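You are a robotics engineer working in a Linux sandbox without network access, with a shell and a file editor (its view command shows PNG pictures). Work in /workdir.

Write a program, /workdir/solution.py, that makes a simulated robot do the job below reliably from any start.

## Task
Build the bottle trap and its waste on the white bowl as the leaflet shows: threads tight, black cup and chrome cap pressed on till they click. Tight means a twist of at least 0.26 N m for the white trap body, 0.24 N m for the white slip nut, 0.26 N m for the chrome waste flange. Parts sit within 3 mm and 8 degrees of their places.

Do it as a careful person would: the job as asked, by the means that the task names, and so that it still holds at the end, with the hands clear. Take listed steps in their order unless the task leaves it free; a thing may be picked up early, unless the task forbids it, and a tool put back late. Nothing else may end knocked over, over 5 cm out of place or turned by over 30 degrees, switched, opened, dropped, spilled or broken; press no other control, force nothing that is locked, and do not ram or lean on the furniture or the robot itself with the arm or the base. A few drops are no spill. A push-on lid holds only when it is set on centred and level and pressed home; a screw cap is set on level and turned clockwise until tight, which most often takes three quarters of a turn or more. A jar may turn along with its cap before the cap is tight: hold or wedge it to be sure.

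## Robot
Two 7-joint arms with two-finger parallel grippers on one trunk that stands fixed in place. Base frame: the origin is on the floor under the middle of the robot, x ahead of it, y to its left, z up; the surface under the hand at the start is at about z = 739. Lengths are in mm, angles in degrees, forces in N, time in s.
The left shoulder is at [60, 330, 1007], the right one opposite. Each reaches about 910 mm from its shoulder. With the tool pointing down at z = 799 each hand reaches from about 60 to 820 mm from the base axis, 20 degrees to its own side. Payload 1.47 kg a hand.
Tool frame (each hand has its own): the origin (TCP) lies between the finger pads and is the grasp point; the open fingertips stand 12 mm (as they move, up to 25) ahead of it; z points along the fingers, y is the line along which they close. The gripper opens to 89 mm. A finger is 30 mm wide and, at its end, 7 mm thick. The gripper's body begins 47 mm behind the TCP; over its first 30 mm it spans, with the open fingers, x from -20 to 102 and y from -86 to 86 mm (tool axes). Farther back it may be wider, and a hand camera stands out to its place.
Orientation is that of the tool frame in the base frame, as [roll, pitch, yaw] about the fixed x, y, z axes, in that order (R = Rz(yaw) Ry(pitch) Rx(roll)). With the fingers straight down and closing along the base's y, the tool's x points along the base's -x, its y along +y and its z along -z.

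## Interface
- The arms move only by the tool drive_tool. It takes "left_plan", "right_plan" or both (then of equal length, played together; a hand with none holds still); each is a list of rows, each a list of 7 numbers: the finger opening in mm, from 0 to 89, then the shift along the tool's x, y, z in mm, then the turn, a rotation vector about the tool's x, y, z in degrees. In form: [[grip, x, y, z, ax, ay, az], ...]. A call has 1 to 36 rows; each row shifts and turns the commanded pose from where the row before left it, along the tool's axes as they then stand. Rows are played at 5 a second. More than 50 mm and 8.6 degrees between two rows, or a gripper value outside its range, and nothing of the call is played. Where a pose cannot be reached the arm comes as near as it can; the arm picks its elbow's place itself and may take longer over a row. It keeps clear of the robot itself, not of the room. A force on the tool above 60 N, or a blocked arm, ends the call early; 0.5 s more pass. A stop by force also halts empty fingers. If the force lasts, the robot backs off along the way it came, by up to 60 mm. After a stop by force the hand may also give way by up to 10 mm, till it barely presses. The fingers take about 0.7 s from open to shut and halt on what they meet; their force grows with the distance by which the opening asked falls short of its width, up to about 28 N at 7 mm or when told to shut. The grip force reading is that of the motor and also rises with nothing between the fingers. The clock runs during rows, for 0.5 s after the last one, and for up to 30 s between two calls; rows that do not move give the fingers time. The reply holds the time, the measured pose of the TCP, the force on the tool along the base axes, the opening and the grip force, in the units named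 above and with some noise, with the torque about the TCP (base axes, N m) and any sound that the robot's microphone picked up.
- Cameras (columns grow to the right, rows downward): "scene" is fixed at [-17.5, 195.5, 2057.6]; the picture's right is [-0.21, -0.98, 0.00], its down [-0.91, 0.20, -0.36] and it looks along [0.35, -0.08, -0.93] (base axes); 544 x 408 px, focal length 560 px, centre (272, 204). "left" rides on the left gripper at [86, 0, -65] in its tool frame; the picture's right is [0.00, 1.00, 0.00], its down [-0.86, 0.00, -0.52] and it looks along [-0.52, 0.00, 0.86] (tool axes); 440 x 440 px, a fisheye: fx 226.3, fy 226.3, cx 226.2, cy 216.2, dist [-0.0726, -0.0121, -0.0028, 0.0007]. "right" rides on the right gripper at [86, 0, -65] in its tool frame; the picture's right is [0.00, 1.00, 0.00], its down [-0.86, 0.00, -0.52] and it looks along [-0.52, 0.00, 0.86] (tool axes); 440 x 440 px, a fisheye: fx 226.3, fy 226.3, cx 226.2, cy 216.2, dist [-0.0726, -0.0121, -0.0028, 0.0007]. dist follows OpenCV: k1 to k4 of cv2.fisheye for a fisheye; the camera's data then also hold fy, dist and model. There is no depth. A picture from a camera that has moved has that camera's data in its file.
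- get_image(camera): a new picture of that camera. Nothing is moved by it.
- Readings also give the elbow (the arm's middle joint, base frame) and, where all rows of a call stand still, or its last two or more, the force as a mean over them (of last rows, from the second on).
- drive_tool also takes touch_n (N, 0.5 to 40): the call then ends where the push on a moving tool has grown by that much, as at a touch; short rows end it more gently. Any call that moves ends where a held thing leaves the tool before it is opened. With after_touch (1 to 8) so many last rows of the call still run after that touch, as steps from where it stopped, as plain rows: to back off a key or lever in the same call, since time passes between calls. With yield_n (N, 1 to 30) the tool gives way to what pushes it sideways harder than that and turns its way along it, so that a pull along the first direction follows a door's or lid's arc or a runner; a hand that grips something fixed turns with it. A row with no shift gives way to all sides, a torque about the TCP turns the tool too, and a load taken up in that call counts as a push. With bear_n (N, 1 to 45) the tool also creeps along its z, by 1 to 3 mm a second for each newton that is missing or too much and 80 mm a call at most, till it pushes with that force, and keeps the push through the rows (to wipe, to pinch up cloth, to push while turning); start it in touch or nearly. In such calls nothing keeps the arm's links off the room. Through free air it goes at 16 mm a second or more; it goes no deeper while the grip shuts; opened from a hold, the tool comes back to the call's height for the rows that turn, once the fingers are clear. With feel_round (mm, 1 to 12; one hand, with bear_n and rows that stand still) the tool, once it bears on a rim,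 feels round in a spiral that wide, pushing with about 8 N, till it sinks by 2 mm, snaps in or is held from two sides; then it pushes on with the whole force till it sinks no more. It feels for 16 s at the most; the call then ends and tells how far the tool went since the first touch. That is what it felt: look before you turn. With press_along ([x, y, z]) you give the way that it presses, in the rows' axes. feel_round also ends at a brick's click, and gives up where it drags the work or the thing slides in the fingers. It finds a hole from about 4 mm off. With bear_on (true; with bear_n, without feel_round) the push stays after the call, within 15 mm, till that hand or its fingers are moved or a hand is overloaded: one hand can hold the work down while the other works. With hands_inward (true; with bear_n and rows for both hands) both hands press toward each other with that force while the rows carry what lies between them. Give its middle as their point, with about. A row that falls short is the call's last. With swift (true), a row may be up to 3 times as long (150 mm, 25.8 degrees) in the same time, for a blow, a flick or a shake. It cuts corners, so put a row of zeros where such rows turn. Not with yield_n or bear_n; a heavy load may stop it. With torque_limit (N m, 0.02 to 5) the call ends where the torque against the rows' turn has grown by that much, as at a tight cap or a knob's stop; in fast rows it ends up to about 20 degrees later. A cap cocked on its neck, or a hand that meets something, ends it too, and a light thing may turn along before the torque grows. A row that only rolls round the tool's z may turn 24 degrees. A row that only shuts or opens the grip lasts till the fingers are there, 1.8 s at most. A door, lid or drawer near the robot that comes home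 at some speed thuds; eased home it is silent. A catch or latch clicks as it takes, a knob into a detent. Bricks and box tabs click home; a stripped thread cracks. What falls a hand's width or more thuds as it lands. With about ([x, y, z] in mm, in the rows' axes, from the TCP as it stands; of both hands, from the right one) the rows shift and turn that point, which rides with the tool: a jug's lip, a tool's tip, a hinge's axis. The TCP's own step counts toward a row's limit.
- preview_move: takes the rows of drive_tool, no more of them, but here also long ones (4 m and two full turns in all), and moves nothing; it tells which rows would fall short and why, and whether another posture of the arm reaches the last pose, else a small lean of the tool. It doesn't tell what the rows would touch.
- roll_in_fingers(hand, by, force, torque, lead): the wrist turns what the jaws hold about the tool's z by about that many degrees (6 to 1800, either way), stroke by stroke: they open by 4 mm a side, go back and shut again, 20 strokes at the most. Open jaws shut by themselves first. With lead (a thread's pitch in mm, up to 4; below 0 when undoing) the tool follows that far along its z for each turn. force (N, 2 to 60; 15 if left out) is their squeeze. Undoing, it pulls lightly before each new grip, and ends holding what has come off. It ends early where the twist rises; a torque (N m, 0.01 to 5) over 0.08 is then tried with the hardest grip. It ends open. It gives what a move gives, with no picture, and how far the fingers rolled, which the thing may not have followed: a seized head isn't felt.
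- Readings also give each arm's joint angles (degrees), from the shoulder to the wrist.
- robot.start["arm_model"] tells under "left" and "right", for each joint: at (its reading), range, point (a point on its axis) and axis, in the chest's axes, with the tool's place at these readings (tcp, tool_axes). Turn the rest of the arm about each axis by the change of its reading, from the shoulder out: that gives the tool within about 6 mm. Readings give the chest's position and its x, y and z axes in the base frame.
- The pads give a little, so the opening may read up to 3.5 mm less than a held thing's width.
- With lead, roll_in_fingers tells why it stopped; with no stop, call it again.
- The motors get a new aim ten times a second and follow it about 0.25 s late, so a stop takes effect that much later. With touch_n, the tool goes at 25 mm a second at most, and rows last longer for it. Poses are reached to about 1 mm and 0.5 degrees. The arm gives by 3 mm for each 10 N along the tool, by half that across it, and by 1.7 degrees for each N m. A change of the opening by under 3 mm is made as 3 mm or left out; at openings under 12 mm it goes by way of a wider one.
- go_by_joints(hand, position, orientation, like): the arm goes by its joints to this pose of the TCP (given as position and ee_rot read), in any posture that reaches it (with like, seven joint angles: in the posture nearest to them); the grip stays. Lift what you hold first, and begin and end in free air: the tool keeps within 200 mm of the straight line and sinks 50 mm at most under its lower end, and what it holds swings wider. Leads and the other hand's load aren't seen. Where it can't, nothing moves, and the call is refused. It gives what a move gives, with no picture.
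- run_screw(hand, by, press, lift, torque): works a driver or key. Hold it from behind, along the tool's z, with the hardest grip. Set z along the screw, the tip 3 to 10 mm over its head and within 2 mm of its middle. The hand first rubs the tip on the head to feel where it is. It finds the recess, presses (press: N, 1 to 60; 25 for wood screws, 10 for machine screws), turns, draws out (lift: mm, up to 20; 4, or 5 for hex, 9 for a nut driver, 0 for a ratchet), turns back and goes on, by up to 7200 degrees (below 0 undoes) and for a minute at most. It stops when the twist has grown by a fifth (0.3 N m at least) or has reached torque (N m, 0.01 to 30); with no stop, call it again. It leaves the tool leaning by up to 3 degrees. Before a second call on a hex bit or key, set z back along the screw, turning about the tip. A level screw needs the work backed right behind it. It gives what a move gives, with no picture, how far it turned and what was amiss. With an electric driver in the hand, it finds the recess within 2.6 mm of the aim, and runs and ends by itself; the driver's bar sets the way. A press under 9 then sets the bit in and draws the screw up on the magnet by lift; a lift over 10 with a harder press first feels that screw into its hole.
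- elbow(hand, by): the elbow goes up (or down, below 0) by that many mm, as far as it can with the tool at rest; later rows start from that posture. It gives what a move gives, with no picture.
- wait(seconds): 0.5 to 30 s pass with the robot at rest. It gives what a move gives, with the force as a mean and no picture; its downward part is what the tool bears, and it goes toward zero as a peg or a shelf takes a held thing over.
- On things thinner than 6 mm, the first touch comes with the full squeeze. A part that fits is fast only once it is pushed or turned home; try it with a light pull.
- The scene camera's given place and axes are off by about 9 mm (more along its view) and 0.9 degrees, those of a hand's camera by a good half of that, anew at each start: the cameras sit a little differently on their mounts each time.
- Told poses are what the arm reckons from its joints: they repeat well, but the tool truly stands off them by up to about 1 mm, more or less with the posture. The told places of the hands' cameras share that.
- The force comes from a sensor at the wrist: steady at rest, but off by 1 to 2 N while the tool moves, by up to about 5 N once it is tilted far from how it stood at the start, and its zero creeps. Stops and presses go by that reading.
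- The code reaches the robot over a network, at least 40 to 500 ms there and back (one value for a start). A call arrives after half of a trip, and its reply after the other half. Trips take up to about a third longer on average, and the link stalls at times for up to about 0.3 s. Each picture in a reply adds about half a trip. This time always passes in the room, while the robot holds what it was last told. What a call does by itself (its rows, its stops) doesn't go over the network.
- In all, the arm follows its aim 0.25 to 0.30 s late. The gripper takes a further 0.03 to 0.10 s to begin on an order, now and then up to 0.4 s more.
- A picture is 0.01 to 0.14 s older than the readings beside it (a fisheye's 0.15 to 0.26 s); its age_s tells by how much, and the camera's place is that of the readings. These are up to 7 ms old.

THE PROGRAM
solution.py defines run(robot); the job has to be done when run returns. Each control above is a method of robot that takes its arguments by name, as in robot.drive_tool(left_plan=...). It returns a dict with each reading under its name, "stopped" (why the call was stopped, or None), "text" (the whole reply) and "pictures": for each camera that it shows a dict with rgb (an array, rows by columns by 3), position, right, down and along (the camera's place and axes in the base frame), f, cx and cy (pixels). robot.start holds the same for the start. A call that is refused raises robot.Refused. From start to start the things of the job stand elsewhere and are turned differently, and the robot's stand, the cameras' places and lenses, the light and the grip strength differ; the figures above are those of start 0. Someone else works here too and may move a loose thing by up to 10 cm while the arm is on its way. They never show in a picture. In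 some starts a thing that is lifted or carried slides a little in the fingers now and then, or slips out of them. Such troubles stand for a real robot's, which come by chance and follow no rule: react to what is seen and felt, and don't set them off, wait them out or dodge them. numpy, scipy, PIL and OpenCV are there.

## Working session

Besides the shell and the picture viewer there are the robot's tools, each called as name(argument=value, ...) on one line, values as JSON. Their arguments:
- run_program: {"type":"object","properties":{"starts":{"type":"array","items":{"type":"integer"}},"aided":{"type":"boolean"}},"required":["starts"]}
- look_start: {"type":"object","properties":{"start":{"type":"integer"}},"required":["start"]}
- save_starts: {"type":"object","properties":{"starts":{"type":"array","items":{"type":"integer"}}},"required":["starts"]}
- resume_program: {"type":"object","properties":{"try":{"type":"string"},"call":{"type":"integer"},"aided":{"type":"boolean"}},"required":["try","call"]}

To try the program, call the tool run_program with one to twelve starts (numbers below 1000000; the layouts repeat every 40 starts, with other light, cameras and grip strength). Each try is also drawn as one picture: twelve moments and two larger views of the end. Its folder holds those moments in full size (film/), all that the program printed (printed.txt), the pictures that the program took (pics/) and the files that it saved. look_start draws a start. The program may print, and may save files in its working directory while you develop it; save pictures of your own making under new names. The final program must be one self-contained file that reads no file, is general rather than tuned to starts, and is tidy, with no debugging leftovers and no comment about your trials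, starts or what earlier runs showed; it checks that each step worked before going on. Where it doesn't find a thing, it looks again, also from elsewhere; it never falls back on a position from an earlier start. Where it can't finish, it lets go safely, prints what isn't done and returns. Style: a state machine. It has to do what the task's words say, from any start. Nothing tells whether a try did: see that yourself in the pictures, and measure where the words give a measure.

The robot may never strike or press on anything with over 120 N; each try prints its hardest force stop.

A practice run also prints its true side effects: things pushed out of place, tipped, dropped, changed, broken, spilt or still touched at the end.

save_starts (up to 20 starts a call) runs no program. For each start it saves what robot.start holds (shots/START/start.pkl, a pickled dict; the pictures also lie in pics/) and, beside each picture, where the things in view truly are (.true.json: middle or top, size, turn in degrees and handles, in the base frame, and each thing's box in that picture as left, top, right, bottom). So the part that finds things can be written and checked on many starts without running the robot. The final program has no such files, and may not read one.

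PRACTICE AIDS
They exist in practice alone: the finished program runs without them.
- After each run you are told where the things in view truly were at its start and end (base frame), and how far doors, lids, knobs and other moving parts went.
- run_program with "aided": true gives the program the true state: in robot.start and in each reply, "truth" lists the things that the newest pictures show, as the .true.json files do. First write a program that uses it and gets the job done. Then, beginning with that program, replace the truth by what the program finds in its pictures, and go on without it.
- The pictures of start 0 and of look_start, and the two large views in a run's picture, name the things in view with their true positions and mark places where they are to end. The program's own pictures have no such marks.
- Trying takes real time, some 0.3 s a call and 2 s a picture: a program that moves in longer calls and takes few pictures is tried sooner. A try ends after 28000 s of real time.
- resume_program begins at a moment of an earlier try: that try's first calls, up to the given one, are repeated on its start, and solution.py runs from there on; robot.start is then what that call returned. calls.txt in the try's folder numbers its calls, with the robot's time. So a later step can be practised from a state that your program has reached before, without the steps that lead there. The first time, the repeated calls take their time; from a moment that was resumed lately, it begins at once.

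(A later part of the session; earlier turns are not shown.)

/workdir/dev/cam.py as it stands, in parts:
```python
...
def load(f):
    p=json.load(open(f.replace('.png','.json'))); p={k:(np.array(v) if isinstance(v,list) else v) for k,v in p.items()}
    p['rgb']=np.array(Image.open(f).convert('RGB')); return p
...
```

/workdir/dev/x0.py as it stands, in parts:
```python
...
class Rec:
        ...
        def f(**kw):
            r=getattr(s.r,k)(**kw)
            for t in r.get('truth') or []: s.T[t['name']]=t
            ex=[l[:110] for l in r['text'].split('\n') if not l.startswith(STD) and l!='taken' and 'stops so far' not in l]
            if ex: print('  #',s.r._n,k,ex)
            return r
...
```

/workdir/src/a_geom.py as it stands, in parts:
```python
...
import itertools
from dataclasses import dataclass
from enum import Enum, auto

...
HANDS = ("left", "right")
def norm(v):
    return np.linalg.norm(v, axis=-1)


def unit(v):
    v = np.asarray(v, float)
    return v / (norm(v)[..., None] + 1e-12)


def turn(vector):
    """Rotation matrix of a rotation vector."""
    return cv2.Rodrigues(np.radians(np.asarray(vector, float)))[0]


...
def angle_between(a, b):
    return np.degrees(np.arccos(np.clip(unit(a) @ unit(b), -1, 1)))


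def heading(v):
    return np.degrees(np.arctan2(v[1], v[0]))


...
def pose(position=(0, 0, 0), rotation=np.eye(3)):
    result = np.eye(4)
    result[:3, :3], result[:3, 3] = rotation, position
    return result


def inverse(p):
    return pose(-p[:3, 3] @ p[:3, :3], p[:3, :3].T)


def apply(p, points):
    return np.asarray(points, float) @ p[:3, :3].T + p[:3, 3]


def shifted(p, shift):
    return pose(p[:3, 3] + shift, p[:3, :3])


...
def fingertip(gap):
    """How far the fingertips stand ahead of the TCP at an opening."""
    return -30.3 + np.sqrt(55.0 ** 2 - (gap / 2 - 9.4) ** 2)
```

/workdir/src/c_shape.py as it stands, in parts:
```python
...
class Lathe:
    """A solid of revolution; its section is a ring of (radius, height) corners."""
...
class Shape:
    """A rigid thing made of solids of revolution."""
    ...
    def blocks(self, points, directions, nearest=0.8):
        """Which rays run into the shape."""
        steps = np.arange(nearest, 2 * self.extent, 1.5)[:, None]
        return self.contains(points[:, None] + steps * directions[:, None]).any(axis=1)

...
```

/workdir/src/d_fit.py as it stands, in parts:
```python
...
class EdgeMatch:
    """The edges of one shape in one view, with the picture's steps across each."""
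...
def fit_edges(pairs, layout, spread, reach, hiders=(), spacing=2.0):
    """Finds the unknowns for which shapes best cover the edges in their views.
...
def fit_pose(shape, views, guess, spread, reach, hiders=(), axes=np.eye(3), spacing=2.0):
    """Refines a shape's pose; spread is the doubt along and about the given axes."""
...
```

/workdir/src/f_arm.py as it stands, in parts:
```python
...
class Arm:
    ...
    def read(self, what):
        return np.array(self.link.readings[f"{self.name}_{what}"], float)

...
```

```bash
cd /workdir && python3 - <<'E'
s=open('src/a_geom.py').read()
s=s.replace("from dataclasses import dataclass\n","from dataclasses import dataclass, field\n")
s=s.rstrip('\n')+'''


def hand_boxes(gap):
    """The hand as boxes, each two corners in the tool's frame; the last two are its body and camera."""
    half, tip = gap / 2, fingertip(gap)
    finger = np.array([[[-15, half, tip - 40], [15, half + 7, tip]],
                       [[-10, half, tip - 45], [10, half + 16, tip - 8]],
                       [[-19, half + 2, tip - 66], [19, half + 27, tip - 38]],
                       [[-14, 30, -77], [14, max(half + 42, 64), tip - 52]]])
    body = [[[-38, -55, -170], [38, 55, -47]], [[38, -30, -170], [105, 30, -47]]]
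    return np.concatenate([finger, np.sort(finger * [1, -1, 1], axis=1), body])


'''
open('src/a_geom.py','w').write(s)
s=open('src/c_shape.py').read()
s=s.rstrip('\n')+'''

    def face(self, eye):
        """Some points of its skin that an eye sees."""
        points = self.skin[::len(self.skin) // 150 + 1]
        return points[~self.blocks(points, unit(eye - points), 1.5)]


'''
open('src/c_shape.py','w').write(s)
E
cat > src/b_cam.py <<'E'
# ----------------------------------------------------------------- cameras

class Calibration:
    """How an arm and its camera differ from what the robot tells of them."""

    def __init__(self):
        self.mount, self.offset, self.white = np.eye(4), np.zeros(3), None


class View:
    """A picture of a hand's fisheye camera, with the pose and the opening of that hand."""

    def __init__(self, picture, told_tool, gap, calibration):
        self.rgb = np.asarray(picture["rgb"], np.float32)
        axes = np.column_stack([picture[k] for k in ("right", "down", "along")])
        self.told = pose(picture["position"], Rotation.from_matrix(axes).as_matrix())
        self.told_tool, self.calibration = told_tool, calibration
        self.fingers = hand_boxes(gap)[:-2] + [[-2, -1, -1], [2, 1, 1]]
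        self.centre = np.array([picture["cx"], picture["cy"]])
        self.angles = np.linspace(0, 1.3, 600)
        self.radii = picture["f"] * self.angles * np.polyval([*picture["dist"][::-1], 1], self.angles ** 2)

    @property
    def camera(self):
        return shifted(self.told, self.calibration.offset) @ self.calibration.mount

    @property
    def eye(self):
        return self.camera[:3, 3]

    def pixels(self, local):
        """Pixels of points that are given in the camera's frame."""
        off_axis = np.hypot(local[..., 0], local[..., 1]) + 1e-9
        radius = np.interp(np.arctan2(off_axis, local[..., 2]), self.angles, self.radii)
        return self.centre + local[..., :2] * (radius / off_axis)[..., None]

    def project(self, points):
        return self.pixels(apply(inverse(self.camera), points))

    def rays(self, pixels):
        angles = np.interp(norm(pixels - self.centre), self.radii, self.angles)[:, None]
        return np.hstack([unit(pixels - self.centre) * np.sin(angles), np.cos(angles)]) @ self.camera[:3, :3].T

    def sample(self, pixels, image=None, interpolation=cv2.INTER_LINEAR):
        """Colours at an array of pixels with one or two leading axes."""
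        image = self.rgb if image is None else image
        grid = pixels.astype(np.float32).reshape(-1, pixels.shape[-2], 2)
        values = cv2.remap(image, grid, None, interpolation, borderMode=cv2.BORDER_REPLICATE)
        return values.reshape(pixels.shape[:-1] + image.shape[2:])

    def tints(self, points):
        """Redness, blueness and brightness at some points, as logarithms against white."""
        colours = np.log(self.sample(self.project(points)) / self.calibration.white + 0.03)
        red, green, blue = np.moveaxis(colours, -1, 0)
        return np.stack([red - green, blue - green, colours.max(axis=-1)], axis=-1)

    def sees(self, points):
        """Which points are in the picture and not behind the camera's own hand."""
        pixels = self.project(points)
        seen = (norm(pixels - self.centre) < 206) & (pixels[..., 1] < 362)
        to_tool = inverse(shifted(self.told_tool, self.calibration.offset))
        eye = apply(to_tool, self.eye)
        rays = apply(to_tool, points[seen]) - eye + 1e-9
        free = np.ones(len(rays), bool)
        for box in self.fingers:
            reach = (box - eye)[:, None] / rays
            enter, leave = reach.min(axis=0).max(axis=1), reach.max(axis=0).min(axis=1)
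            free &= (enter > leave) | (enter > 1) | (leave < 0)
        seen[seen] = free
        return seen


def nearest(views, point, count):
    return sorted(views, key=lambda view: norm(view.eye - point))[:count]


E
cat > src/e_kit.py <<'E'
# ----------------------------------------------------------------- the kit

@dataclass(frozen=True)
class Hold:
    """A way to have the fingers on a part, in that part's frame."""
    height: float       # of the fingers' lowest point
    width: float        # the opening at which they are on it
    clear: float        # the opening with which they come and go
    grip: float = 0.0   # the opening that is asked for to hold it
    depth: float = 7.0  # how far behind their ends its axis crosses them
    leans: tuple = (0, 10, 20, -10, 30, 45, -45, 60, -60)


@dataclass(eq=False)
class Part:
    """A part of the kit. Its frame is at its foot, with z up as it is built in."""
    name: str
    shape: Shape
    tint: tuple             # see View.tints
    tilts: tuple            # at which it can lie about, the most usual first
    holds: tuple = ()       # to carry it
    entry: float = 0.0      # heights above the board: where it meets the stack,
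    rest: float = 0.0       # where it comes to rest by itself,
    home: float = 0.0       # and where it belongs
    press: Hold = None      # to press it home,
    forces: tuple = ()      # with these forces in turn
    clicks: bool = False
    twist: Hold = None      # to screw it home,
    torque: float = 0.0     # to this torque at least
    pose: np.ndarray = field(default=None, repr=False)

    @property
    def middle(self):
        return apply(self.pose, self.shape.middle)

    @property
    def skin(self):
        return apply(self.pose, self.shape.skin)


def lathed(*section):
    return Shape(Lathe(section))


def from_inside(height, grip, lean):
    """A soft ring is carried on spread fingers, upright or on their corners."""
    return Hold(height, grip, 0, grip, 15, (lean,))


def from_above(height, gap):
    return Hold(height, gap, gap, gap, leans=(0, 5, 10, 15, 20, 25))


BOARD_THICKNESS = 9.0
THREAD_TURN = 1120.0
HOLDER = lathed((27.5, 0), (35, 0), (35, 10), (27.5, 10))
OUTLET = Lathe([(0, 22), (16.3, 22), (16.3, 45), (17.6, 45), (17.6, 57.3), (14.4, 57.3), (14, 27), (0, 27)],
               pose(Z * 38, turn(Y * 90)))
BODY_BARREL = Hold(17, 52.8, 66, leans=(0,))


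def make_kit():
    """The parts, in the leaflet's order."""
    return [
        Part("white trap bowl", lathed((0, 0), (27.2, 0), (27.1, 43), (25.8, 56), (24.3, 56), (24.1, 3), (0, 3)),
             (0, 0.03, -0.3), (0,), press=from_above(56, 38)),
        Part("green bowl seal", lathed((21.1, 0), (22.7, 0), (23.7, 6.7), (25.9, 6.9), (26, 9), (21.2, 9)),
             (-0.75, -0.35, -0.9), (0, 17), (from_inside(2, 19, 0), from_inside(2.5, 31, 45)),
             56, 54.3, 50, from_above(9, 39), (20, 35, 50)),
        Part("white trap body",
             Shape(Lathe([(27.6, 0), (29.3, 0), (29.6, 15.3), (26.4, 19), (26, 58.6), (20.9, 64.7), (20.7, 84),
                          (17.2, 84), (16.5, 14), (26.3, 14)]), OUTLET),
             (0, 0, 0.1), (95, -95, 110, -110, 0, 180), (Hold(66, 41.5, 62, depth=10),),
             59, 52, 44.3, twist=Hold(65, 41.5, 54, leans=(0, 10, 20)), torque=0.26),
        Part("grey inlet pipe",
             lathed((14, 0), (16.1, 0), (16, 82.3), (16.3, 82.3), (16.3, 90.3), (16, 90.3), (16, 95), (13.7, 95)),
             (0, 0.05, -0.5), (0, 90, 180), (Hold(75, 31.8, 48, depth=10), Hold(20, 31.8, 48, leans=(135, -135))),
             128.3, 124.5, 98, from_above(95, 16), (20, 30, 40, 50, 58)),
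        Part("blue cone washer", lathed((16.7, 0), (19.4, 0), (20.8, 3), (20.9, 9), (16.1, 9)),
             (-0.6, 0.5, -0.7), (0, 20), (from_inside(2, 20, 45),),
             193.3, 191.5, 125.3, from_above(9, 36), (12, 25)),
        Part("white slip nut",
             lathed((22.4, 0), (24.6, 0), (24.8, 18.3), (23.6, 20), (16.6, 20), (17.1, 16.7), (21.7, 16.7)),
             (0, 0.03, 0.1), (0, 17, 90, 180), (Hold(7, 49.5, 64), Hold(13, 49.5, 64, leans=(135, -135))),
             193.3, 126, 118.3, twist=Hold(8, 49.5, 62, leans=(0, 10, 20)), torque=0.24),
        Part("black waste cup",
             lathed((17.2, 0), (19.5, 0), (19.7, 12), (23.9, 18.5), (24.2, 41.3), (26, 41.5), (25.9, 46), (21.4, 46),
                    (20.5, 18), (17, 15)),
             (0, 0.05, -1.9), (0, 80, 180), (Hold(32, 51.2, 66, depth=10), Hold(36, 47.6, 66, leans=(135, -135))),
             193.3, 176.4, 174.8, from_above(46, 39), (20, 35, 50, 58), clicks=True),
        Part("yellow basin gasket", lathed((26.5, 0), (28.9, 0), (28.9, 11), (20.9, 11), (20.7, 4.5), (26.5, 4.5)),
             (0.2, -1.25, 0), (0, 17), (from_inside(3.3, 19, 0), from_inside(3.8, 30.5, 45)),
             220.8, 218, 216.5, from_above(11, 42), (20, 35)),
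        Part("chrome waste flange",
             lathed((14, 0), (18.8, 0), (19.5, 24.5), (28.5, 24.5), (28.9, 31), (19.8, 32), (17.7, 28.7),
                    (17.3, 3.7), (13.5, 3.5)),
             (0, 0.05, -0.6), (0, 20, 68, 180), (Hold(23, 57.6, 72), Hold(36, 57.6, 72, leans=(135, -135))),
             227.9, 208, 202.3, twist=Hold(27, 57.6, 70, leans=(0, 5, 10, 15, 20)), torque=0.26),
        Part("teal hair catcher",
             lathed((0, 0), (16.6, 0), (16.8, 20), (14.4, 20), (14.8, 3), (4, 3), (3.8, 44), (0, 44)),
             (-1.1, 0.15, -0.9), (0, 20, 90, 118), (Hold(31, 8, 26),),
             234, 205.5, 205.5, from_above(44, 0), (8,)),
        Part("chrome waste cap",
             lathed((4.5, 0), (8.3, 0), (8.3, 11.5), (25.3, 11.8), (25.8, 15.3), (15, 18), (0, 19), (0, 10), (4.5, 10)),
             (0, 0.05, -0.3), (0, 35, 180), (Hold(7, 51.9, 66), Hold(9, 16.6, 32, leans=(135, -135))),
             249.5, 241.3, 239.8, from_above(19, 0), (20, 35, 50, 58), clicks=True),
    ]


E
cat > src/e_search.py <<'E'
# ---------------------------------------------------------- finding things

SURE = 0.42


class EdgeMap:
    """Where views from above agree on an edge, layer by layer; its direction is kept as a doubled angle."""

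    CELL = np.array([2.0, 2.0, 3.0])
    MARGIN, SIZE, FOCAL = 32, 440, 180.0

    def __init__(self, views, low, high):
        self.corner = np.array(low, float)
        first = self.corner - self.MARGIN * self.CELL * [1, 1, 0]
        columns, rows, layers = (np.subtract(high, low) / self.CELL).astype(int) + np.array([2, 2, 0]) * self.MARGIN + 1
        sums = np.zeros((layers, rows, columns, 3), np.float32)
        for view in views:
            edges, way = self._straight_down(view), first - view.eye
            for layer in range(layers):
                scale = self.FOCAL / max(-way[2] - layer * self.CELL[2], 1)
                matrix = np.column_stack([np.diag(scale * self.CELL[:2]), scale * way[:2] + (self.SIZE - 1) / 2])
                sums[layer] += cv2.warpAffine(edges, matrix, (columns, rows), flags=cv2.WARP_INVERSE_MAP | cv2.INTER_LINEAR)
        self.edges = np.moveaxis(sums[..., :2] / (sums[..., 2:] + 0.03), -1, 1).copy()

    def _straight_down(self, view):
        """A view's weighted edges and the weights, as a camera that looks straight down would have them."""
        slopes = (np.arange(self.SIZE) - (self.SIZE - 1) / 2) / self.FOCAL
        rays = np.dstack([*np.meshgrid(slopes, slopes), -np.ones((self.SIZE, self.SIZE))])
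        points = view.eye + 200 * rays
        image = np.sqrt(view.sample(view.project(points)) / view.calibration.white + 0.02)
        slope = cv2.Sobel(image, -1, 1, 0) + 1j * cv2.Sobel(image, -1, 0, 1)
        doubled = np.sum(slope ** 2, axis=2)
        doubled /= np.abs(doubled) + 0.25
        seen = cv2.resize(view.sees(points[2::4, 2::4]).astype(float), None, fx=4, fy=4) > 0.99
        weight = seen / norm(rays) ** 6
        layers = np.dstack([doubled.real * weight, doubled.imag * weight, weight])
        return cv2.GaussianBlur(layers.astype(np.float32), None, 0.7)

    def match(self, points, across):
        """For each cell, how well an outline whose points are given from there fits."""
        layers, _, rows, columns = self.edges.shape
        total = np.zeros((rows - 2 * self.MARGIN, columns - 2 * self.MARGIN), np.float32)
        cells = np.round((points - Z * self.corner[2]) / self.CELL).astype(int) + [self.MARGIN, self.MARGIN, 0]
        cells = np.clip(cells, 0, [2 * self.MARGIN, 2 * self.MARGIN, layers - 1])
        for (column, row, layer), (x, y, _) in zip(cells, across):
            window = self.edges[layer, :, row:row + total.shape[0], column:column + total.shape[1]]
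            total += cv2.addWeighted(window[0], x * x - y * y, window[1], 2 * x * y, 0)
        return total / len(points)

    def candidates(self, shape, tilt, floors, count=8):
        """The best fitting poses of a shape that lies at some tilt on one of some floors."""
        is_round = len(shape.lathes) == 1
        attitude = turn(Y * (0 if is_round or tilt % 180 == 0 else 10)) @ turn(X * tilt)
        points, across, _ = shape.edges(shape.middle + 400 * attitude[2], 5.0)
        points, across = (column[::len(points) // 70 + 1] for column in (points, across))
        resting = pose(-attitude @ shape.middle * [1, 1, 0] - Z * (shape.skin @ attitude[2]).min(), attitude)
        yaws = (0,) if is_round and tilt % 180 == 0 else range(0, 360, 45 if is_round and tilt < 40 else 15)
        poses = [pose(Z * floor, turn(Z * yaw)) @ resting for yaw in yaws for floor in floors]
        scores = np.array([self.match(apply(where, points), across @ where[:3, :3].T) for where in poses])
        best = scores.max(axis=0)
        peaks = np.argwhere(best >= cv2.dilate(best, np.ones((21, 21))))
        peaks = sorted(peaks, key=lambda peak: -best[tuple(peak)])[:count]
        return [(best[row, column], shifted(poses[scores[:, row, column].argmax()],
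                                            (self.corner + self.CELL * [column, row, 0]) * [1, 1, 0]))
                for row, column in peaks]


def seen_points(shape, where, view):
    points = apply(where, shape.face(apply(inverse(where), view.eye)))
    return points[view.sees(points)]


def likeness(part, where, views):
    """How well the colours at a pose are those of a part, from 0 to 1."""
    tints = [view.tints(points) for view in views if len(points := seen_points(part.shape, where, view))]
    if not tints:
        return 0.0
    off = np.median(np.concatenate(tints), axis=0) - part.tint
    return 1 / (1 + (norm(off[:2]) / (0.28 + 0.35 * norm(np.array(part.tint[:2])))) ** 4 + (off[2] / 1.0) ** 4)


def refine(part, guess, views, spread=(4, 4, 4, 10, 10, 10), reach=5):
    """A part's pose near a guess, and how sure that is."""
    views = nearest(views, guess[:3, 3], 4)
    where, score = fit_pose(part.shape, views, guess, spread, reach, spacing=3.0)
    return where, score * likeness(part, where, views)


def sightings(part, edge_map, views, floors):
    """Where a part may lie: pairs of how sure that is and the pose."""
    guesses = []
    for tilt in part.tilts:
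        favour = 1.0 if tilt == part.tilts[0] else 0.93
        rated = [(score * favour * likeness(part, where, nearest(views, where[:3, 3], 2)), where)
                 for score, where in edge_map.candidates(part.shape, tilt, floors)]
        guesses += sorted(rated, key=lambda pair: -pair[0])[:3]
    found = []
    for _, guess in sorted(guesses, key=lambda pair: -pair[0])[:6]:
        where, score = refine(part, guess, views)
        usual = abs(angle_between(where[:3, 2], Z) - part.tilts[0]) < 30
        found.append((score * (1.0 if usual else 0.9), where))
    return found


def find_parts(parts, views, low, high, floor, taken):
    """Poses of those parts that are seen between two corners, clear of the places that are taken."""
    edge_map = EdgeMap(views, [*low[:2], floor - BOARD_THICKNESS], [*high[:2], floor + 99])
    options = [(score, part, where) for part in parts
               for score, where in sightings(part, edge_map, views, (floor, floor - BOARD_THICKNESS))]
    found, taken = {}, list(taken)
    for score, part, where in sorted(options, key=lambda option: -option[0]):
        middle = apply(where, part.shape.middle)
        if score > SURE and part not in found and all(norm((middle - other)[:2]) > 30 for other in taken):
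            found[part] = where
            taken.append(middle)
    return found


def find_board(views, base):
    """The frame and the half size of the dark board that the bowl stands on."""
    cell = 2.5
    across, along = np.meshgrid(np.arange(-300, 240, cell), np.arange(-460, 460, cell))
    points = base + np.dstack([across, along, 0 * along])
    tints = np.array([np.where(view.sees(points)[..., None], view.tints(points), np.nan) for view in views])
    darkness = np.ma.median(np.ma.masked_invalid(tints @ [-1, 1, -0.5]), axis=0).filled(0)
    level = np.median(darkness[norm(points - base) < 100])
    mask = cv2.morphologyEx((darkness > level / 2).astype(np.uint8), cv2.MORPH_OPEN, np.ones((3, 3)))
    _, labels, stats, _ = cv2.connectedComponentsWithStats(mask)
    area = (labels == 1 + stats[1:, cv2.CC_STAT_AREA].argmax()).astype(np.uint8)
    outline = points[tuple(cv2.findContours(area, cv2.RETR_EXTERNAL, cv2.CHAIN_APPROX_NONE)[0][0][:, 0, ::-1].T)] - base

    def sides(yaw):
        local = outline @ turn(Z * yaw)
        votes = [np.convolve(np.bincount(np.round(reach[reach > 60]).astype(int), minlength=61), np.hanning(9), "same")
                 for reach in (-local[:, 0], -local[:, 1], local[:, 0], local[:, 1])]
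        return sum(vote.max() for vote in votes), yaw, np.array([vote.argmax() for vote in votes])

    _, yaw, reach = max((sides(yaw) for yaw in np.arange(-125, -55, 0.25)), key=lambda found: found[0])
    frame = pose(base, turn(Z * yaw)) @ pose([*(reach[2:] - reach[:2]) / 2, 0])
    return frame, (reach[2:] + reach[:2]) / 2


def find_leaflet(views, board, half_size):
    """Points of the leaflet that leans behind the board: the plane in which the views agree on its print."""
    width, length, slope = 420, 328, 54
    inks = [cv2.GaussianBlur(cv2.morphologyEx(np.log(view.rgb.mean(axis=2) + 30), cv2.MORPH_BLACKHAT,
                                              np.ones((7, 7))), None, 0.8).clip(0, 0.3) for view in views]
    marks = [np.argwhere((ink > 0.12) & (ink >= cv2.dilate(ink, np.ones((2, 2)))))[:, ::-1] for ink in inks]
    rays = [view.rays(pixels) for view, pixels in zip(views, marks)]
    rays = [ray[view.sees(view.eye + 400 * ray) & (ray @ board[:3, 1] > 0)] for view, ray in zip(views, rays)]

    def agreement(yaw, distance):
        sheet = board @ pose([0, distance, -BOARD_THICKNESS], turn(Z * yaw) @ turn(X * slope))
        places, weights = [], []
        for view, ray in zip(views, rays):
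            eye, ray = apply(inverse(sheet), view.eye), ray @ sheet[:3, :3]
            local = eye - ray * (eye[2] / np.minimum(ray[:, 2:], -1e-3))
            local = np.vstack([local[(np.abs(local[:, 0]) < width) & (np.abs(local[:, 1] - 170) < 150)], Y * length])
            places.append(local[:, 0])
            weights.append(np.median([other.sample(other.project(apply(sheet, local)), ink)
                                      for other, ink in zip(views, inks) if other is not view], axis=0))
        printed = np.concatenate(places)[np.concatenate(weights) > 0.12]
        return len(printed), printed, sheet

    count, printed, sheet = max((agreement(yaw, half_size[1] + gap) for yaw in np.arange(-24, 25, 1.5)
                                 for gap in range(-10, 160, 4)), key=lambda found: found[0])
    middles = np.arange(-200, 201, 5)
    covered = np.array([np.sum(np.abs(printed - middle) < width / 2) for middle in middles])
    possible = middles[covered >= 0.98 * covered.max()]
    grid = np.mgrid[possible[0] - width / 2:possible[-1] + width / 2 + 12:12, 0:length + 12:12, 0:1]
    return apply(sheet, grid.reshape(3, -1).T)


E
cat > dev/lib.py <<'E'
# loads the sources into one namespace
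import glob,sys,pickle,time,os
_src=''.join(open(f).read() for f in sorted(glob.glob('/workdir/src/*.py')))
open('/tmp/all_src.py','w').write(_src)
exec(compile(_src,'/tmp/all_src.py','exec'))
np.set_printoptions(precision=2,suppress=True,linewidth=170)
cv2.setNumThreads(1)
def overlay(view,items,scale=4,half=60,hiders=()):
    c=view.project(apply(items[0][1],items[0][0].middle)); x0,y0=int(c[0])-half,int(c[1])-half
    M=np.array([[1/scale,0,x0],[0,1/scale,y0]])
    im=cv2.warpAffine(view.rgb,M,(2*half*scale,2*half*scale),flags=cv2.WARP_INVERSE_MAP|cv2.INTER_CUBIC)
    im=(255*(im.clip(0,255)/255)**.75).astype(np.uint8)
    for sh,P in items:
        m=EdgeMatch(view,sh,inverse(view.camera)@P,2,hiders)
        if not m.count: continue
        for p,o in zip(m.pixels,m.outline):
            cv2.circle(im,(int(round((p[0]-x0)*scale)),int(round((p[1]-y0)*scale))),1,(255,0,0) if o else (0,255,255),-1)
    return im
def save(ims,cols,f='/workdir/dev/v.png'):
    ims=list(ims)
    while len(ims)%cols: ims.append(0*ims[0])
    cv2.imwrite(f,np.vstack([np.hstack(ims[i:i+cols]) for i in range(0,len(ims),cols)])[...,::-1])
E
cat > dev/t5.py <<'E'
from lib import *
for s in map(int,sys.argv[1:]):
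    data,T=pickle.load(open(f'/workdir/runs/019_start{s}/data.pkl','rb')); kit=make_kit(); bowl=kit[0]
    c=np.array(T['white trap bowl']['centre'])-Z*28; C={h:Calibration() for h in HANDS}
    V=[(k,a,View(p,t,g,C[a])) for k,a,p,t,g in data]
    mt=lambda x:pose(x[:3],turn(x[3:6]))
    for h in HANDS:
        vs=[v for k,a,v in V if a==h and k=='cal']
        x,sc=fit_edges([(v,bowl.shape) for v in vs],lambda x:[inverse(v.told@mt(x))@pose(c+x[6:]) for v in vs],[4,4,7,.6,.6,.6,5,5,.05],14,[(HOLDER,pose(c))]); C[h].mount=mt(x); C[h].offset=-x[6:]
        col=np.concatenate([v.sample(v.project(seen_points(bowl.shape,pose(c),v))) for v in vs]); b=col.sum(1); C[h].white=np.median(col[b>np.median(b)],0)
    t0=time.time(); high=[v for k,a,v in V if k=='high']; B,hs=find_board(high,c); tb=T['trap parts board']
    print(s,'board',B[:3,3]-tb['centre'],heading(B[:3,0])-tb['yaw'],hs*2,tb['size'],round(time.time()-t0,1)); t0=time.time()
    L=find_leaflet(high,B,hs); tl=T.get('trap leaflet'); n=29
    print('leaflet',L.mean(0),heading(L[-1]-L[n-1]),norm(L[-1]-L[n-1]),tl and (tl['centre'],tl['yaw']),round(time.time()-t0,1)); t0=time.time()
    low=[v for k,a,v in V if k=='low']
    E=EdgeMap(low,c+[-280,-480,-9],c+[190,480,99]); print('map',round(time.time()-t0,1))
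    for p in kit[1:]:
        t0=time.time(); f=sorted(sightings(p,E,low,(c[2],c[2]-9)),key=lambda a:-a[0]); t=T[p.name]
        tint=np.median(np.concatenate([v.tints(q) for v in nearest(low,f[0][1][:3,3],4) if len(q:=seen_points(p.shape,f[0][1],v))]),0)
        print('%-8s t%-3d'%(p.name.split()[-1],t['tilt']),' '.join('%.2f/d%.0f/t%.0f'%(sc,norm(apply(W,p.shape.middle+X*14*('body' in p.name))-t['centre']),angle_between(W[:3,2],Z)) for sc,W in f),tint.round(1),round(time.time()-t0,1))
E
cd dev; export OMP_NUM_THREADS=1 OPENBLAS_NUM_THREADS=1; (python3 t5.py 42 47 > /tmp/o1 2>&1 &  python3 t5.py 55 58 73 > /tmp/o2 2>&1; wait); cat /tmp/o1 /tmp/o2
```

```text
42 board [ 1.83 -1.91 -3.  ] 0.5 [631. 293.] [640.0, 300.0, 25.0] 0.3
leaflet [838.53  45.66 885.91] -91.50000000000001 479.9999999999999 ([848.0, 36.0, 882.0], -91.0) 1.4
map 1.1
seal     t0   0.85/d2/t1 0.84/d2/t1 0.13/d153/t18 0.13/d188/t12 0.13/d159/t12 0.09/d197/t17 [-0.9 -0.5 -0.5] 0.3
body     t95  0.71/d1/t95 0.57/d28/t95 0.35/d294/t175 0.30/d598/t2 0.24/d578/t172 0.19/d273/t89 [-0.  -0.   0.5] 1.7
pipe     t0   0.78/d2/t0 0.67/d3/t180 0.53/d264/t177 0.52/d264/t1 0.26/d390/t176 0.26/d389/t6 [-0.   0.  -0.5] 0.5
washer   t0   0.63/d2/t1 0.62/d2/t2 0.56/d441/t20 0.49/d439/t6 0.09/d355/t21 0.09/d356/t23 [-0.7  0.7  0. ] 0.2
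nut      t0   0.82/d2/t1 0.81/d2/t1 0.62/d190/t7 0.61/d1/t176 0.50/d105/t18 0.44/d103/t4 [-0.  0.  0.] 0.4
cup      t85  0.24/d245/t175 0.16/d248/t7 0.10/d370/t174 0.09/d367/t8 0.07/d0/t84 0.06/d325/t72 [-0.   0.  -0.7] 0.5
gasket   t0   0.87/d2/t1 0.86/d2/t1 0.11/d164/t8 0.09/d175/t17 0.09/d303/t7 0.08/d302/t1 [ 0.1 -1.5  0. ] 0.3
flange   t0   0.78/d2/t1 0.74/d2/t3 0.58/d4/t172 0.57/d103/t11 0.55/d104/t23 0.52/d102/t174 [-0.   0.  -0.6] 0.5
catcher  t0   0.83/d1/t1 0.83/d1/t1 0.23/d441/t5 0.23/d442/t10 0.20/d262/t22 0.07/d200/t6 [-1.   0.1 -0.4] 0.5
cap      t0   0.85/d2/t9 0.81/d192/t18 0.76/d91/t14 0.74/d190/t26 0.69/d3/t25 0.66/d87/t30 [-0.  -0.  -0.3] 0.3
47 board [ -1.12 -12.6   -3.  ] -1.0 [610. 291.] [640.0, 300.0, 25.0] 0.2
leaflet [709.52 -49.2  874.91] -87.00000000000001 467.99999999999994 ([736.0, -45.0, 872.0], -86.0) 2.3
map 1.0
seal     t0   0.76/d1/t1 0.75/d1/t1 0.11/d387/t11 0.11/d161/t20 0.11/d234/t22 0.09/d161/t33 [-0.6 -0.3 -0.4] 0.3
body     t120 0.57/d7/t96 0.37/d337/t178 0.35/d486/t4 0.34/d520/t175 0.31/d509/t4 0.23/d363/t2 [ 0.  -0.   0.3] 1.6
pipe     t0   0.73/d1/t1 0.63/d1/t179 0.41/d123/t175 0.41/d123/t5 0.27/d313/t5 0.19/d317/t174 [-0.   0.1 -0.3] 0.5
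washer   t0   0.58/d500/t14 0.51/d499/t21 0.47/d2/t8 0.46/d2/t8 0.37/d162/t20 0.36/d160/t19 [-0.6  0.1 -0.3] 0.2
nut      t0   0.86/d1/t3 0.85/d1/t3 0.66/d140/t4 0.65/d272/t10 0.62/d139/t20 0.61/d1/t178 [-0.   0.   0.2] 0.4
cup      t0   0.70/d1/t1 0.52/d6/t169 0.48/d10/t79 0.11/d261/t179 0.08/d73/t8 0.08/d72/t173 [ 0.   0.2 -1.4] 0.5
gasket   t0   0.86/d1/t0 0.85/d1/t0 0.06/d243/t28 0.05/d271/t18 0.05/d273/t19 0.05/d385/t7 [ 0.2 -0.9  0.1] 0.3
flange   t0   0.79/d0/t2 0.73/d3/t8 0.52/d135/t178 0.50/d134/t4 0.10/d244/t14 0.08/d242/t4 [-0.   0.1 -0.3] 0.5
catcher  t0   0.73/d0/t3 0.72/d0/t1 0.59/d23/t111 0.22/d496/t16 0.19/d496/t10 0.12/d239/t4 [-1.   0.1 -0.2] 0.4
cap      t0   0.89/d2/t9 0.80/d270/t22 0.80/d6/t21 0.67/d167/t16 0.65/d273/t33 0.03/d141/t21 [ 0.   0.  -0.1] 0.3
55 board [ 0.59  0.09 -4.  ] -0.5 [633. 293.] [640.0, 300.0, 25.0] 0.3
leaflet [787.34  89.12 866.91] -79.49999999999999 479.99999999999994 ([798.0, 86.0, 864.0], -80.0) 1.7
map 1.1
seal     t0   0.77/d4/t6 0.77/d4/t6 0.13/d163/t3 0.09/d348/t27 0.08/d343/t12 0.08/d341/t11 [-0.7 -0.3 -0.4] 0.3
body     t95  0.81/d2/t95 0.59/d28/t95 0.36/d243/t178 0.32/d450/t5 0.32/d464/t100 0.29/d253/t4 [ 0.  -0.   0.5] 1.6
pipe     t0   0.77/d2/t0 0.65/d3/t179 0.47/d358/t6 0.37/d357/t175 0.32/d188/t5 0.29/d319/t179 [-0.1  0.1 -0.6] 0.5
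washer   t22  0.79/d0/t22 0.79/d1/t21 0.48/d550/t18 0.26/d354/t16 0.23/d353/t19 0.10/d619/t13 [-0.4  0.5 -0.1] 0.2
nut      t0   0.75/d2/t4 0.65/d7/t18 0.59/d118/t6 0.57/d187/t12 0.56/d190/t16 0.54/d1/t175 [-0.  0. -0.] 0.4
cup      t0   0.64/d3/t3 0.54/d7/t170 0.15/d145/t179 0.10/d180/t6 0.10/d239/t7 0.02/d182/t168 [-0.1  0.1 -2. ] 0.5
gasket   t0   0.80/d1/t1 0.76/d1/t1 0.07/d189/t9 0.06/d174/t13 0.06/d174/t14 0.05/d256/t2 [ 0.2 -1.6 -0.1] 0.3
flange   t0   0.67/d1/t2 0.65/d3/t11 0.59/d195/t11 0.59/d192/t25 0.56/d194/t167 0.56/d122/t13 [-0.1  0.1 -0.4] 0.5
catcher  t0   0.67/d2/t10 0.55/d1/t7 0.37/d15/t120 0.18/d546/t18 0.18/d546/t6 0.11/d72/t6 [-0.7  0.2 -0.4] 0.5
cap      t0   0.82/d120/t4 0.77/d121/t32 0.77/d3/t7 0.65/d120/t175 0.60/d80/t36 0.56/d8/t37 [0. 0. 0.] 0.3
58 board [ -5.6  -69.53  -4.  ] 0.25 [499. 292.] [640.0, 300.0, 25.0] 0.2
leaflet [781.93   0.23 884.91] -103.74999999999999 456.0 ([794.0, -5.0, 882.0], -101.0) 1.8
map 1.1
seal     t16  0.70/d1/t16 0.70/d1/t16 0.19/d293/t15 0.18/d292/t14 0.12/d329/t6 0.06/d103/t13 [-0.7 -0.2 -0.2] 0.3
body     t95  0.75/d1/t95 0.44/d475/t3 0.35/d361/t94 0.34/d572/t4 0.29/d362/t93 0.29/d256/t11 [ 0.  -0.1  0.6] 1.6
pipe     t0   0.85/d1/t0 0.73/d2/t180 0.49/d196/t2 0.42/d155/t178 0.29/d320/t178 0.26/d320/t3 [-0.1  0.1 -0.6] 0.5
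washer   t0   0.86/d1/t1 0.86/d1/t1 0.60/d505/t17 0.54/d506/t17 0.17/d288/t9 0.17/d290/t8 [-0.7  0.4 -0.1] 0.2
nut      t0   0.85/d1/t0 0.85/d1/t0 0.64/d286/t4 0.64/d211/t12 0.61/d211/t2 0.56/d1/t176 [-0.  -0.   0.3] 0.4
cup      t0   0.77/d1/t2 0.56/d6/t171 0.40/d19/t75 0.14/d93/t177 0.09/d150/t8 0.06/d94/t5 [-0.1  0.1 -1.9] 0.5
gasket   t0   0.87/d1/t1 0.87/d1/t1 0.08/d481/t22 0.07/d480/t18 0.06/d408/t16 0.06/d404/t16 [ 0.3 -1.1  0. ] 0.3
flange   t0   0.80/d1/t1 0.74/d1/t2 0.57/d168/t19 0.55/d2/t179 0.49/d206/t171 0.41/d214/t5 [-0.1  0.1 -0.4] 0.5
catcher  t0   0.83/d1/t1 0.76/d1/t16 0.53/d18/t110 0.40/d510/t116 0.35/d503/t17 0.35/d503/t16 [-1.2  0.2 -0.4] 0.4
cap      t0   0.89/d2/t3 0.76/d286/t11 0.66/d78/t12 0.60/d79/t41 0.58/d285/t38 0.02/d193/t34 [-0.   0.  -0.1] 0.3
73 board [-1.34 -7.18 -4.  ] 0.5 [624. 292.] [640.0, 300.0, 25.0] 0.2
leaflet [ 699.88 -139.    874.91] -86.0 479.99999999999994 ([723.0, -148.0, 872.0], -87.0) 1.8
map 1.1
seal     t0   0.82/d2/t3 0.74/d5/t14 0.14/d344/t25 0.14/d342/t20 0.10/d79/t22 0.08/d246/t11 [-0.7 -0.4 -0.5] 0.3
body     t106 0.63/d5/t105 0.33/d517/t105 0.31/d362/t178 0.31/d715/t11 0.25/d481/t99 0.19/d619/t10 [ 0.  -0.1  0.3] 1.7
pipe     t0   0.85/d2/t1 0.73/d5/t180 0.37/d300/t2 0.27/d301/t179 0.27/d310/t178 0.22/d318/t6 [-0.1  0.1 -0.4] 0.5
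washer   t0   0.76/d1/t4 0.74/d1/t4 0.31/d503/t4 0.28/d351/t26 0.27/d505/t12 0.13/d364/t17 [-0.7  0.4 -0.1] 0.2
nut      t0   0.78/d2/t2 0.77/d2/t2 0.62/d308/t11 0.60/d334/t12 0.56/d309/t8 0.53/d2/t174 [ 0.  -0.   0.2] 0.5
cup      t0   0.64/d2/t1 0.41/d9/t167 0.24/d281/t177 0.08/d384/t6 0.08/d281/t8 0.06/d384/t170 [ 0.2 -0.  -1.8] 0.5
gasket   t0   0.85/d1/t2 0.85/d1/t2 0.07/d284/t4 0.06/d241/t9 0.06/d415/t12 0.05/d415/t11 [ 0.2 -1.   0. ] 0.3
flange   t0   0.76/d2/t2 0.62/d5/t12 0.56/d172/t18 0.43/d310/t169 0.43/d312/t14 0.43/d307/t20 [-0.   0.  -0.5] 0.5
catcher  t0   0.82/d2/t16 0.79/d2/t15 0.69/d10/t127 0.35/d502/t3 0.34/d501/t18 0.28/d490/t133 [-1.4  0.1 -0.5] 0.5
cap      t0   0.87/d3/t12 0.76/d4/t26 0.72/d332/t10 0.68/d331/t18 0.65/d119/t14 0.54/d123/t31 [ 0.   0.  -0.4] 0.3
```

```bash
cd /workdir/dev && cat > t6.py <<'E'
from lib import *
def load(s):
    data,T=pickle.load(open(f'/workdir/runs/019_start{s}/data.pkl','rb')); kit=make_kit(); bowl=kit[0]
    c=np.array(T['white trap bowl']['centre'])-Z*28; C={h:Calibration() for h in HANDS}
    V=[(k,a,View(p,t,g,C[a])) for k,a,p,t,g in data]
    mt=lambda x:pose(x[:3],turn(x[3:6]))
    for h in HANDS:
        vs=[v for k,a,v in V if a==h and k=='cal']
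        x,sc=fit_edges([(v,bowl.shape) for v in vs],lambda x:[inverse(v.told@mt(x))@pose(c+x[6:]) for v in vs],[4,4,7,.6,.6,.6,5,5,.05],14,[(HOLDER,pose(c))]); C[h].mount=mt(x); C[h].offset=-x[6:]
        col=np.concatenate([v.sample(v.project(seen_points(bowl.shape,pose(c),v))) for v in vs]); b=col.sum(1); C[h].white=np.median(col[b>np.median(b)],0)
    return V,T,c,kit
if __name__=='__main__':
  ims=[]
  for s,i in ((42,6),(47,2),(47,4),(58,4)):
    V,T,c,kit=load(s); low=[v for k,a,v in V if k=='low']; p=kit[i]
    E=EdgeMap(low,c+[-280,-480,-9],c+[190,480,99]); f=sorted(sightings(p,E,low,(c[2],c[2]-9)),key=lambda a:-a[0])
    W=min(f,key=lambda a:norm(apply(a[1],p.shape.middle)-T[p.name]['centre']))[1]
    for v in nearest(low,W[:3,3],2): ims.append(overlay(v,[(p.shape,W)],3,55)); q=seen_points(p.shape,W,v); print(s,len(q) and np.median(v.tints(q),0))
    W=[a for a in f if norm(a[1][:3,3]-W[:3,3])>50][0][1]; v=nearest(low,W[:3,3],1)[0]; ims.append(overlay(v,[(p.shape,W)],3,55))
    high=[v for k,a,v in V if k=='high']
    across, along = np.meshgrid(np.arange(-300, 240, 2.5), np.arange(-460, 460, 2.5)); points = c + np.dstack([across, along, 0 * along])
    tints = np.array([np.where(view.sees(points)[..., None], view.tints(points), np.nan) for view in high])
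    d = np.ma.median(np.ma.masked_invalid(tints @ [-1, 1, -0.5]), axis=0).filled(0)
    ims.append(cv2.resize(np.dstack([(d*100+60).clip(0,255).astype(np.uint8)]*3),(330,330)))
  save(ims,4)
E
python3 t6.py
```

```text
42 [ 0.13 -0.4  -1.29]
42 [ 0.14 -0.36 -0.62]
47 [ 0.03 -0.01  0.54]
47 [ 0.04 -0.03  0.23]
47 [-0.5   0.41  0.23]
47 [-0.55  0.38  0.16]
58 [-0.57  0.32  0.03]
58 [-0.76  0.37 -0.18]
```

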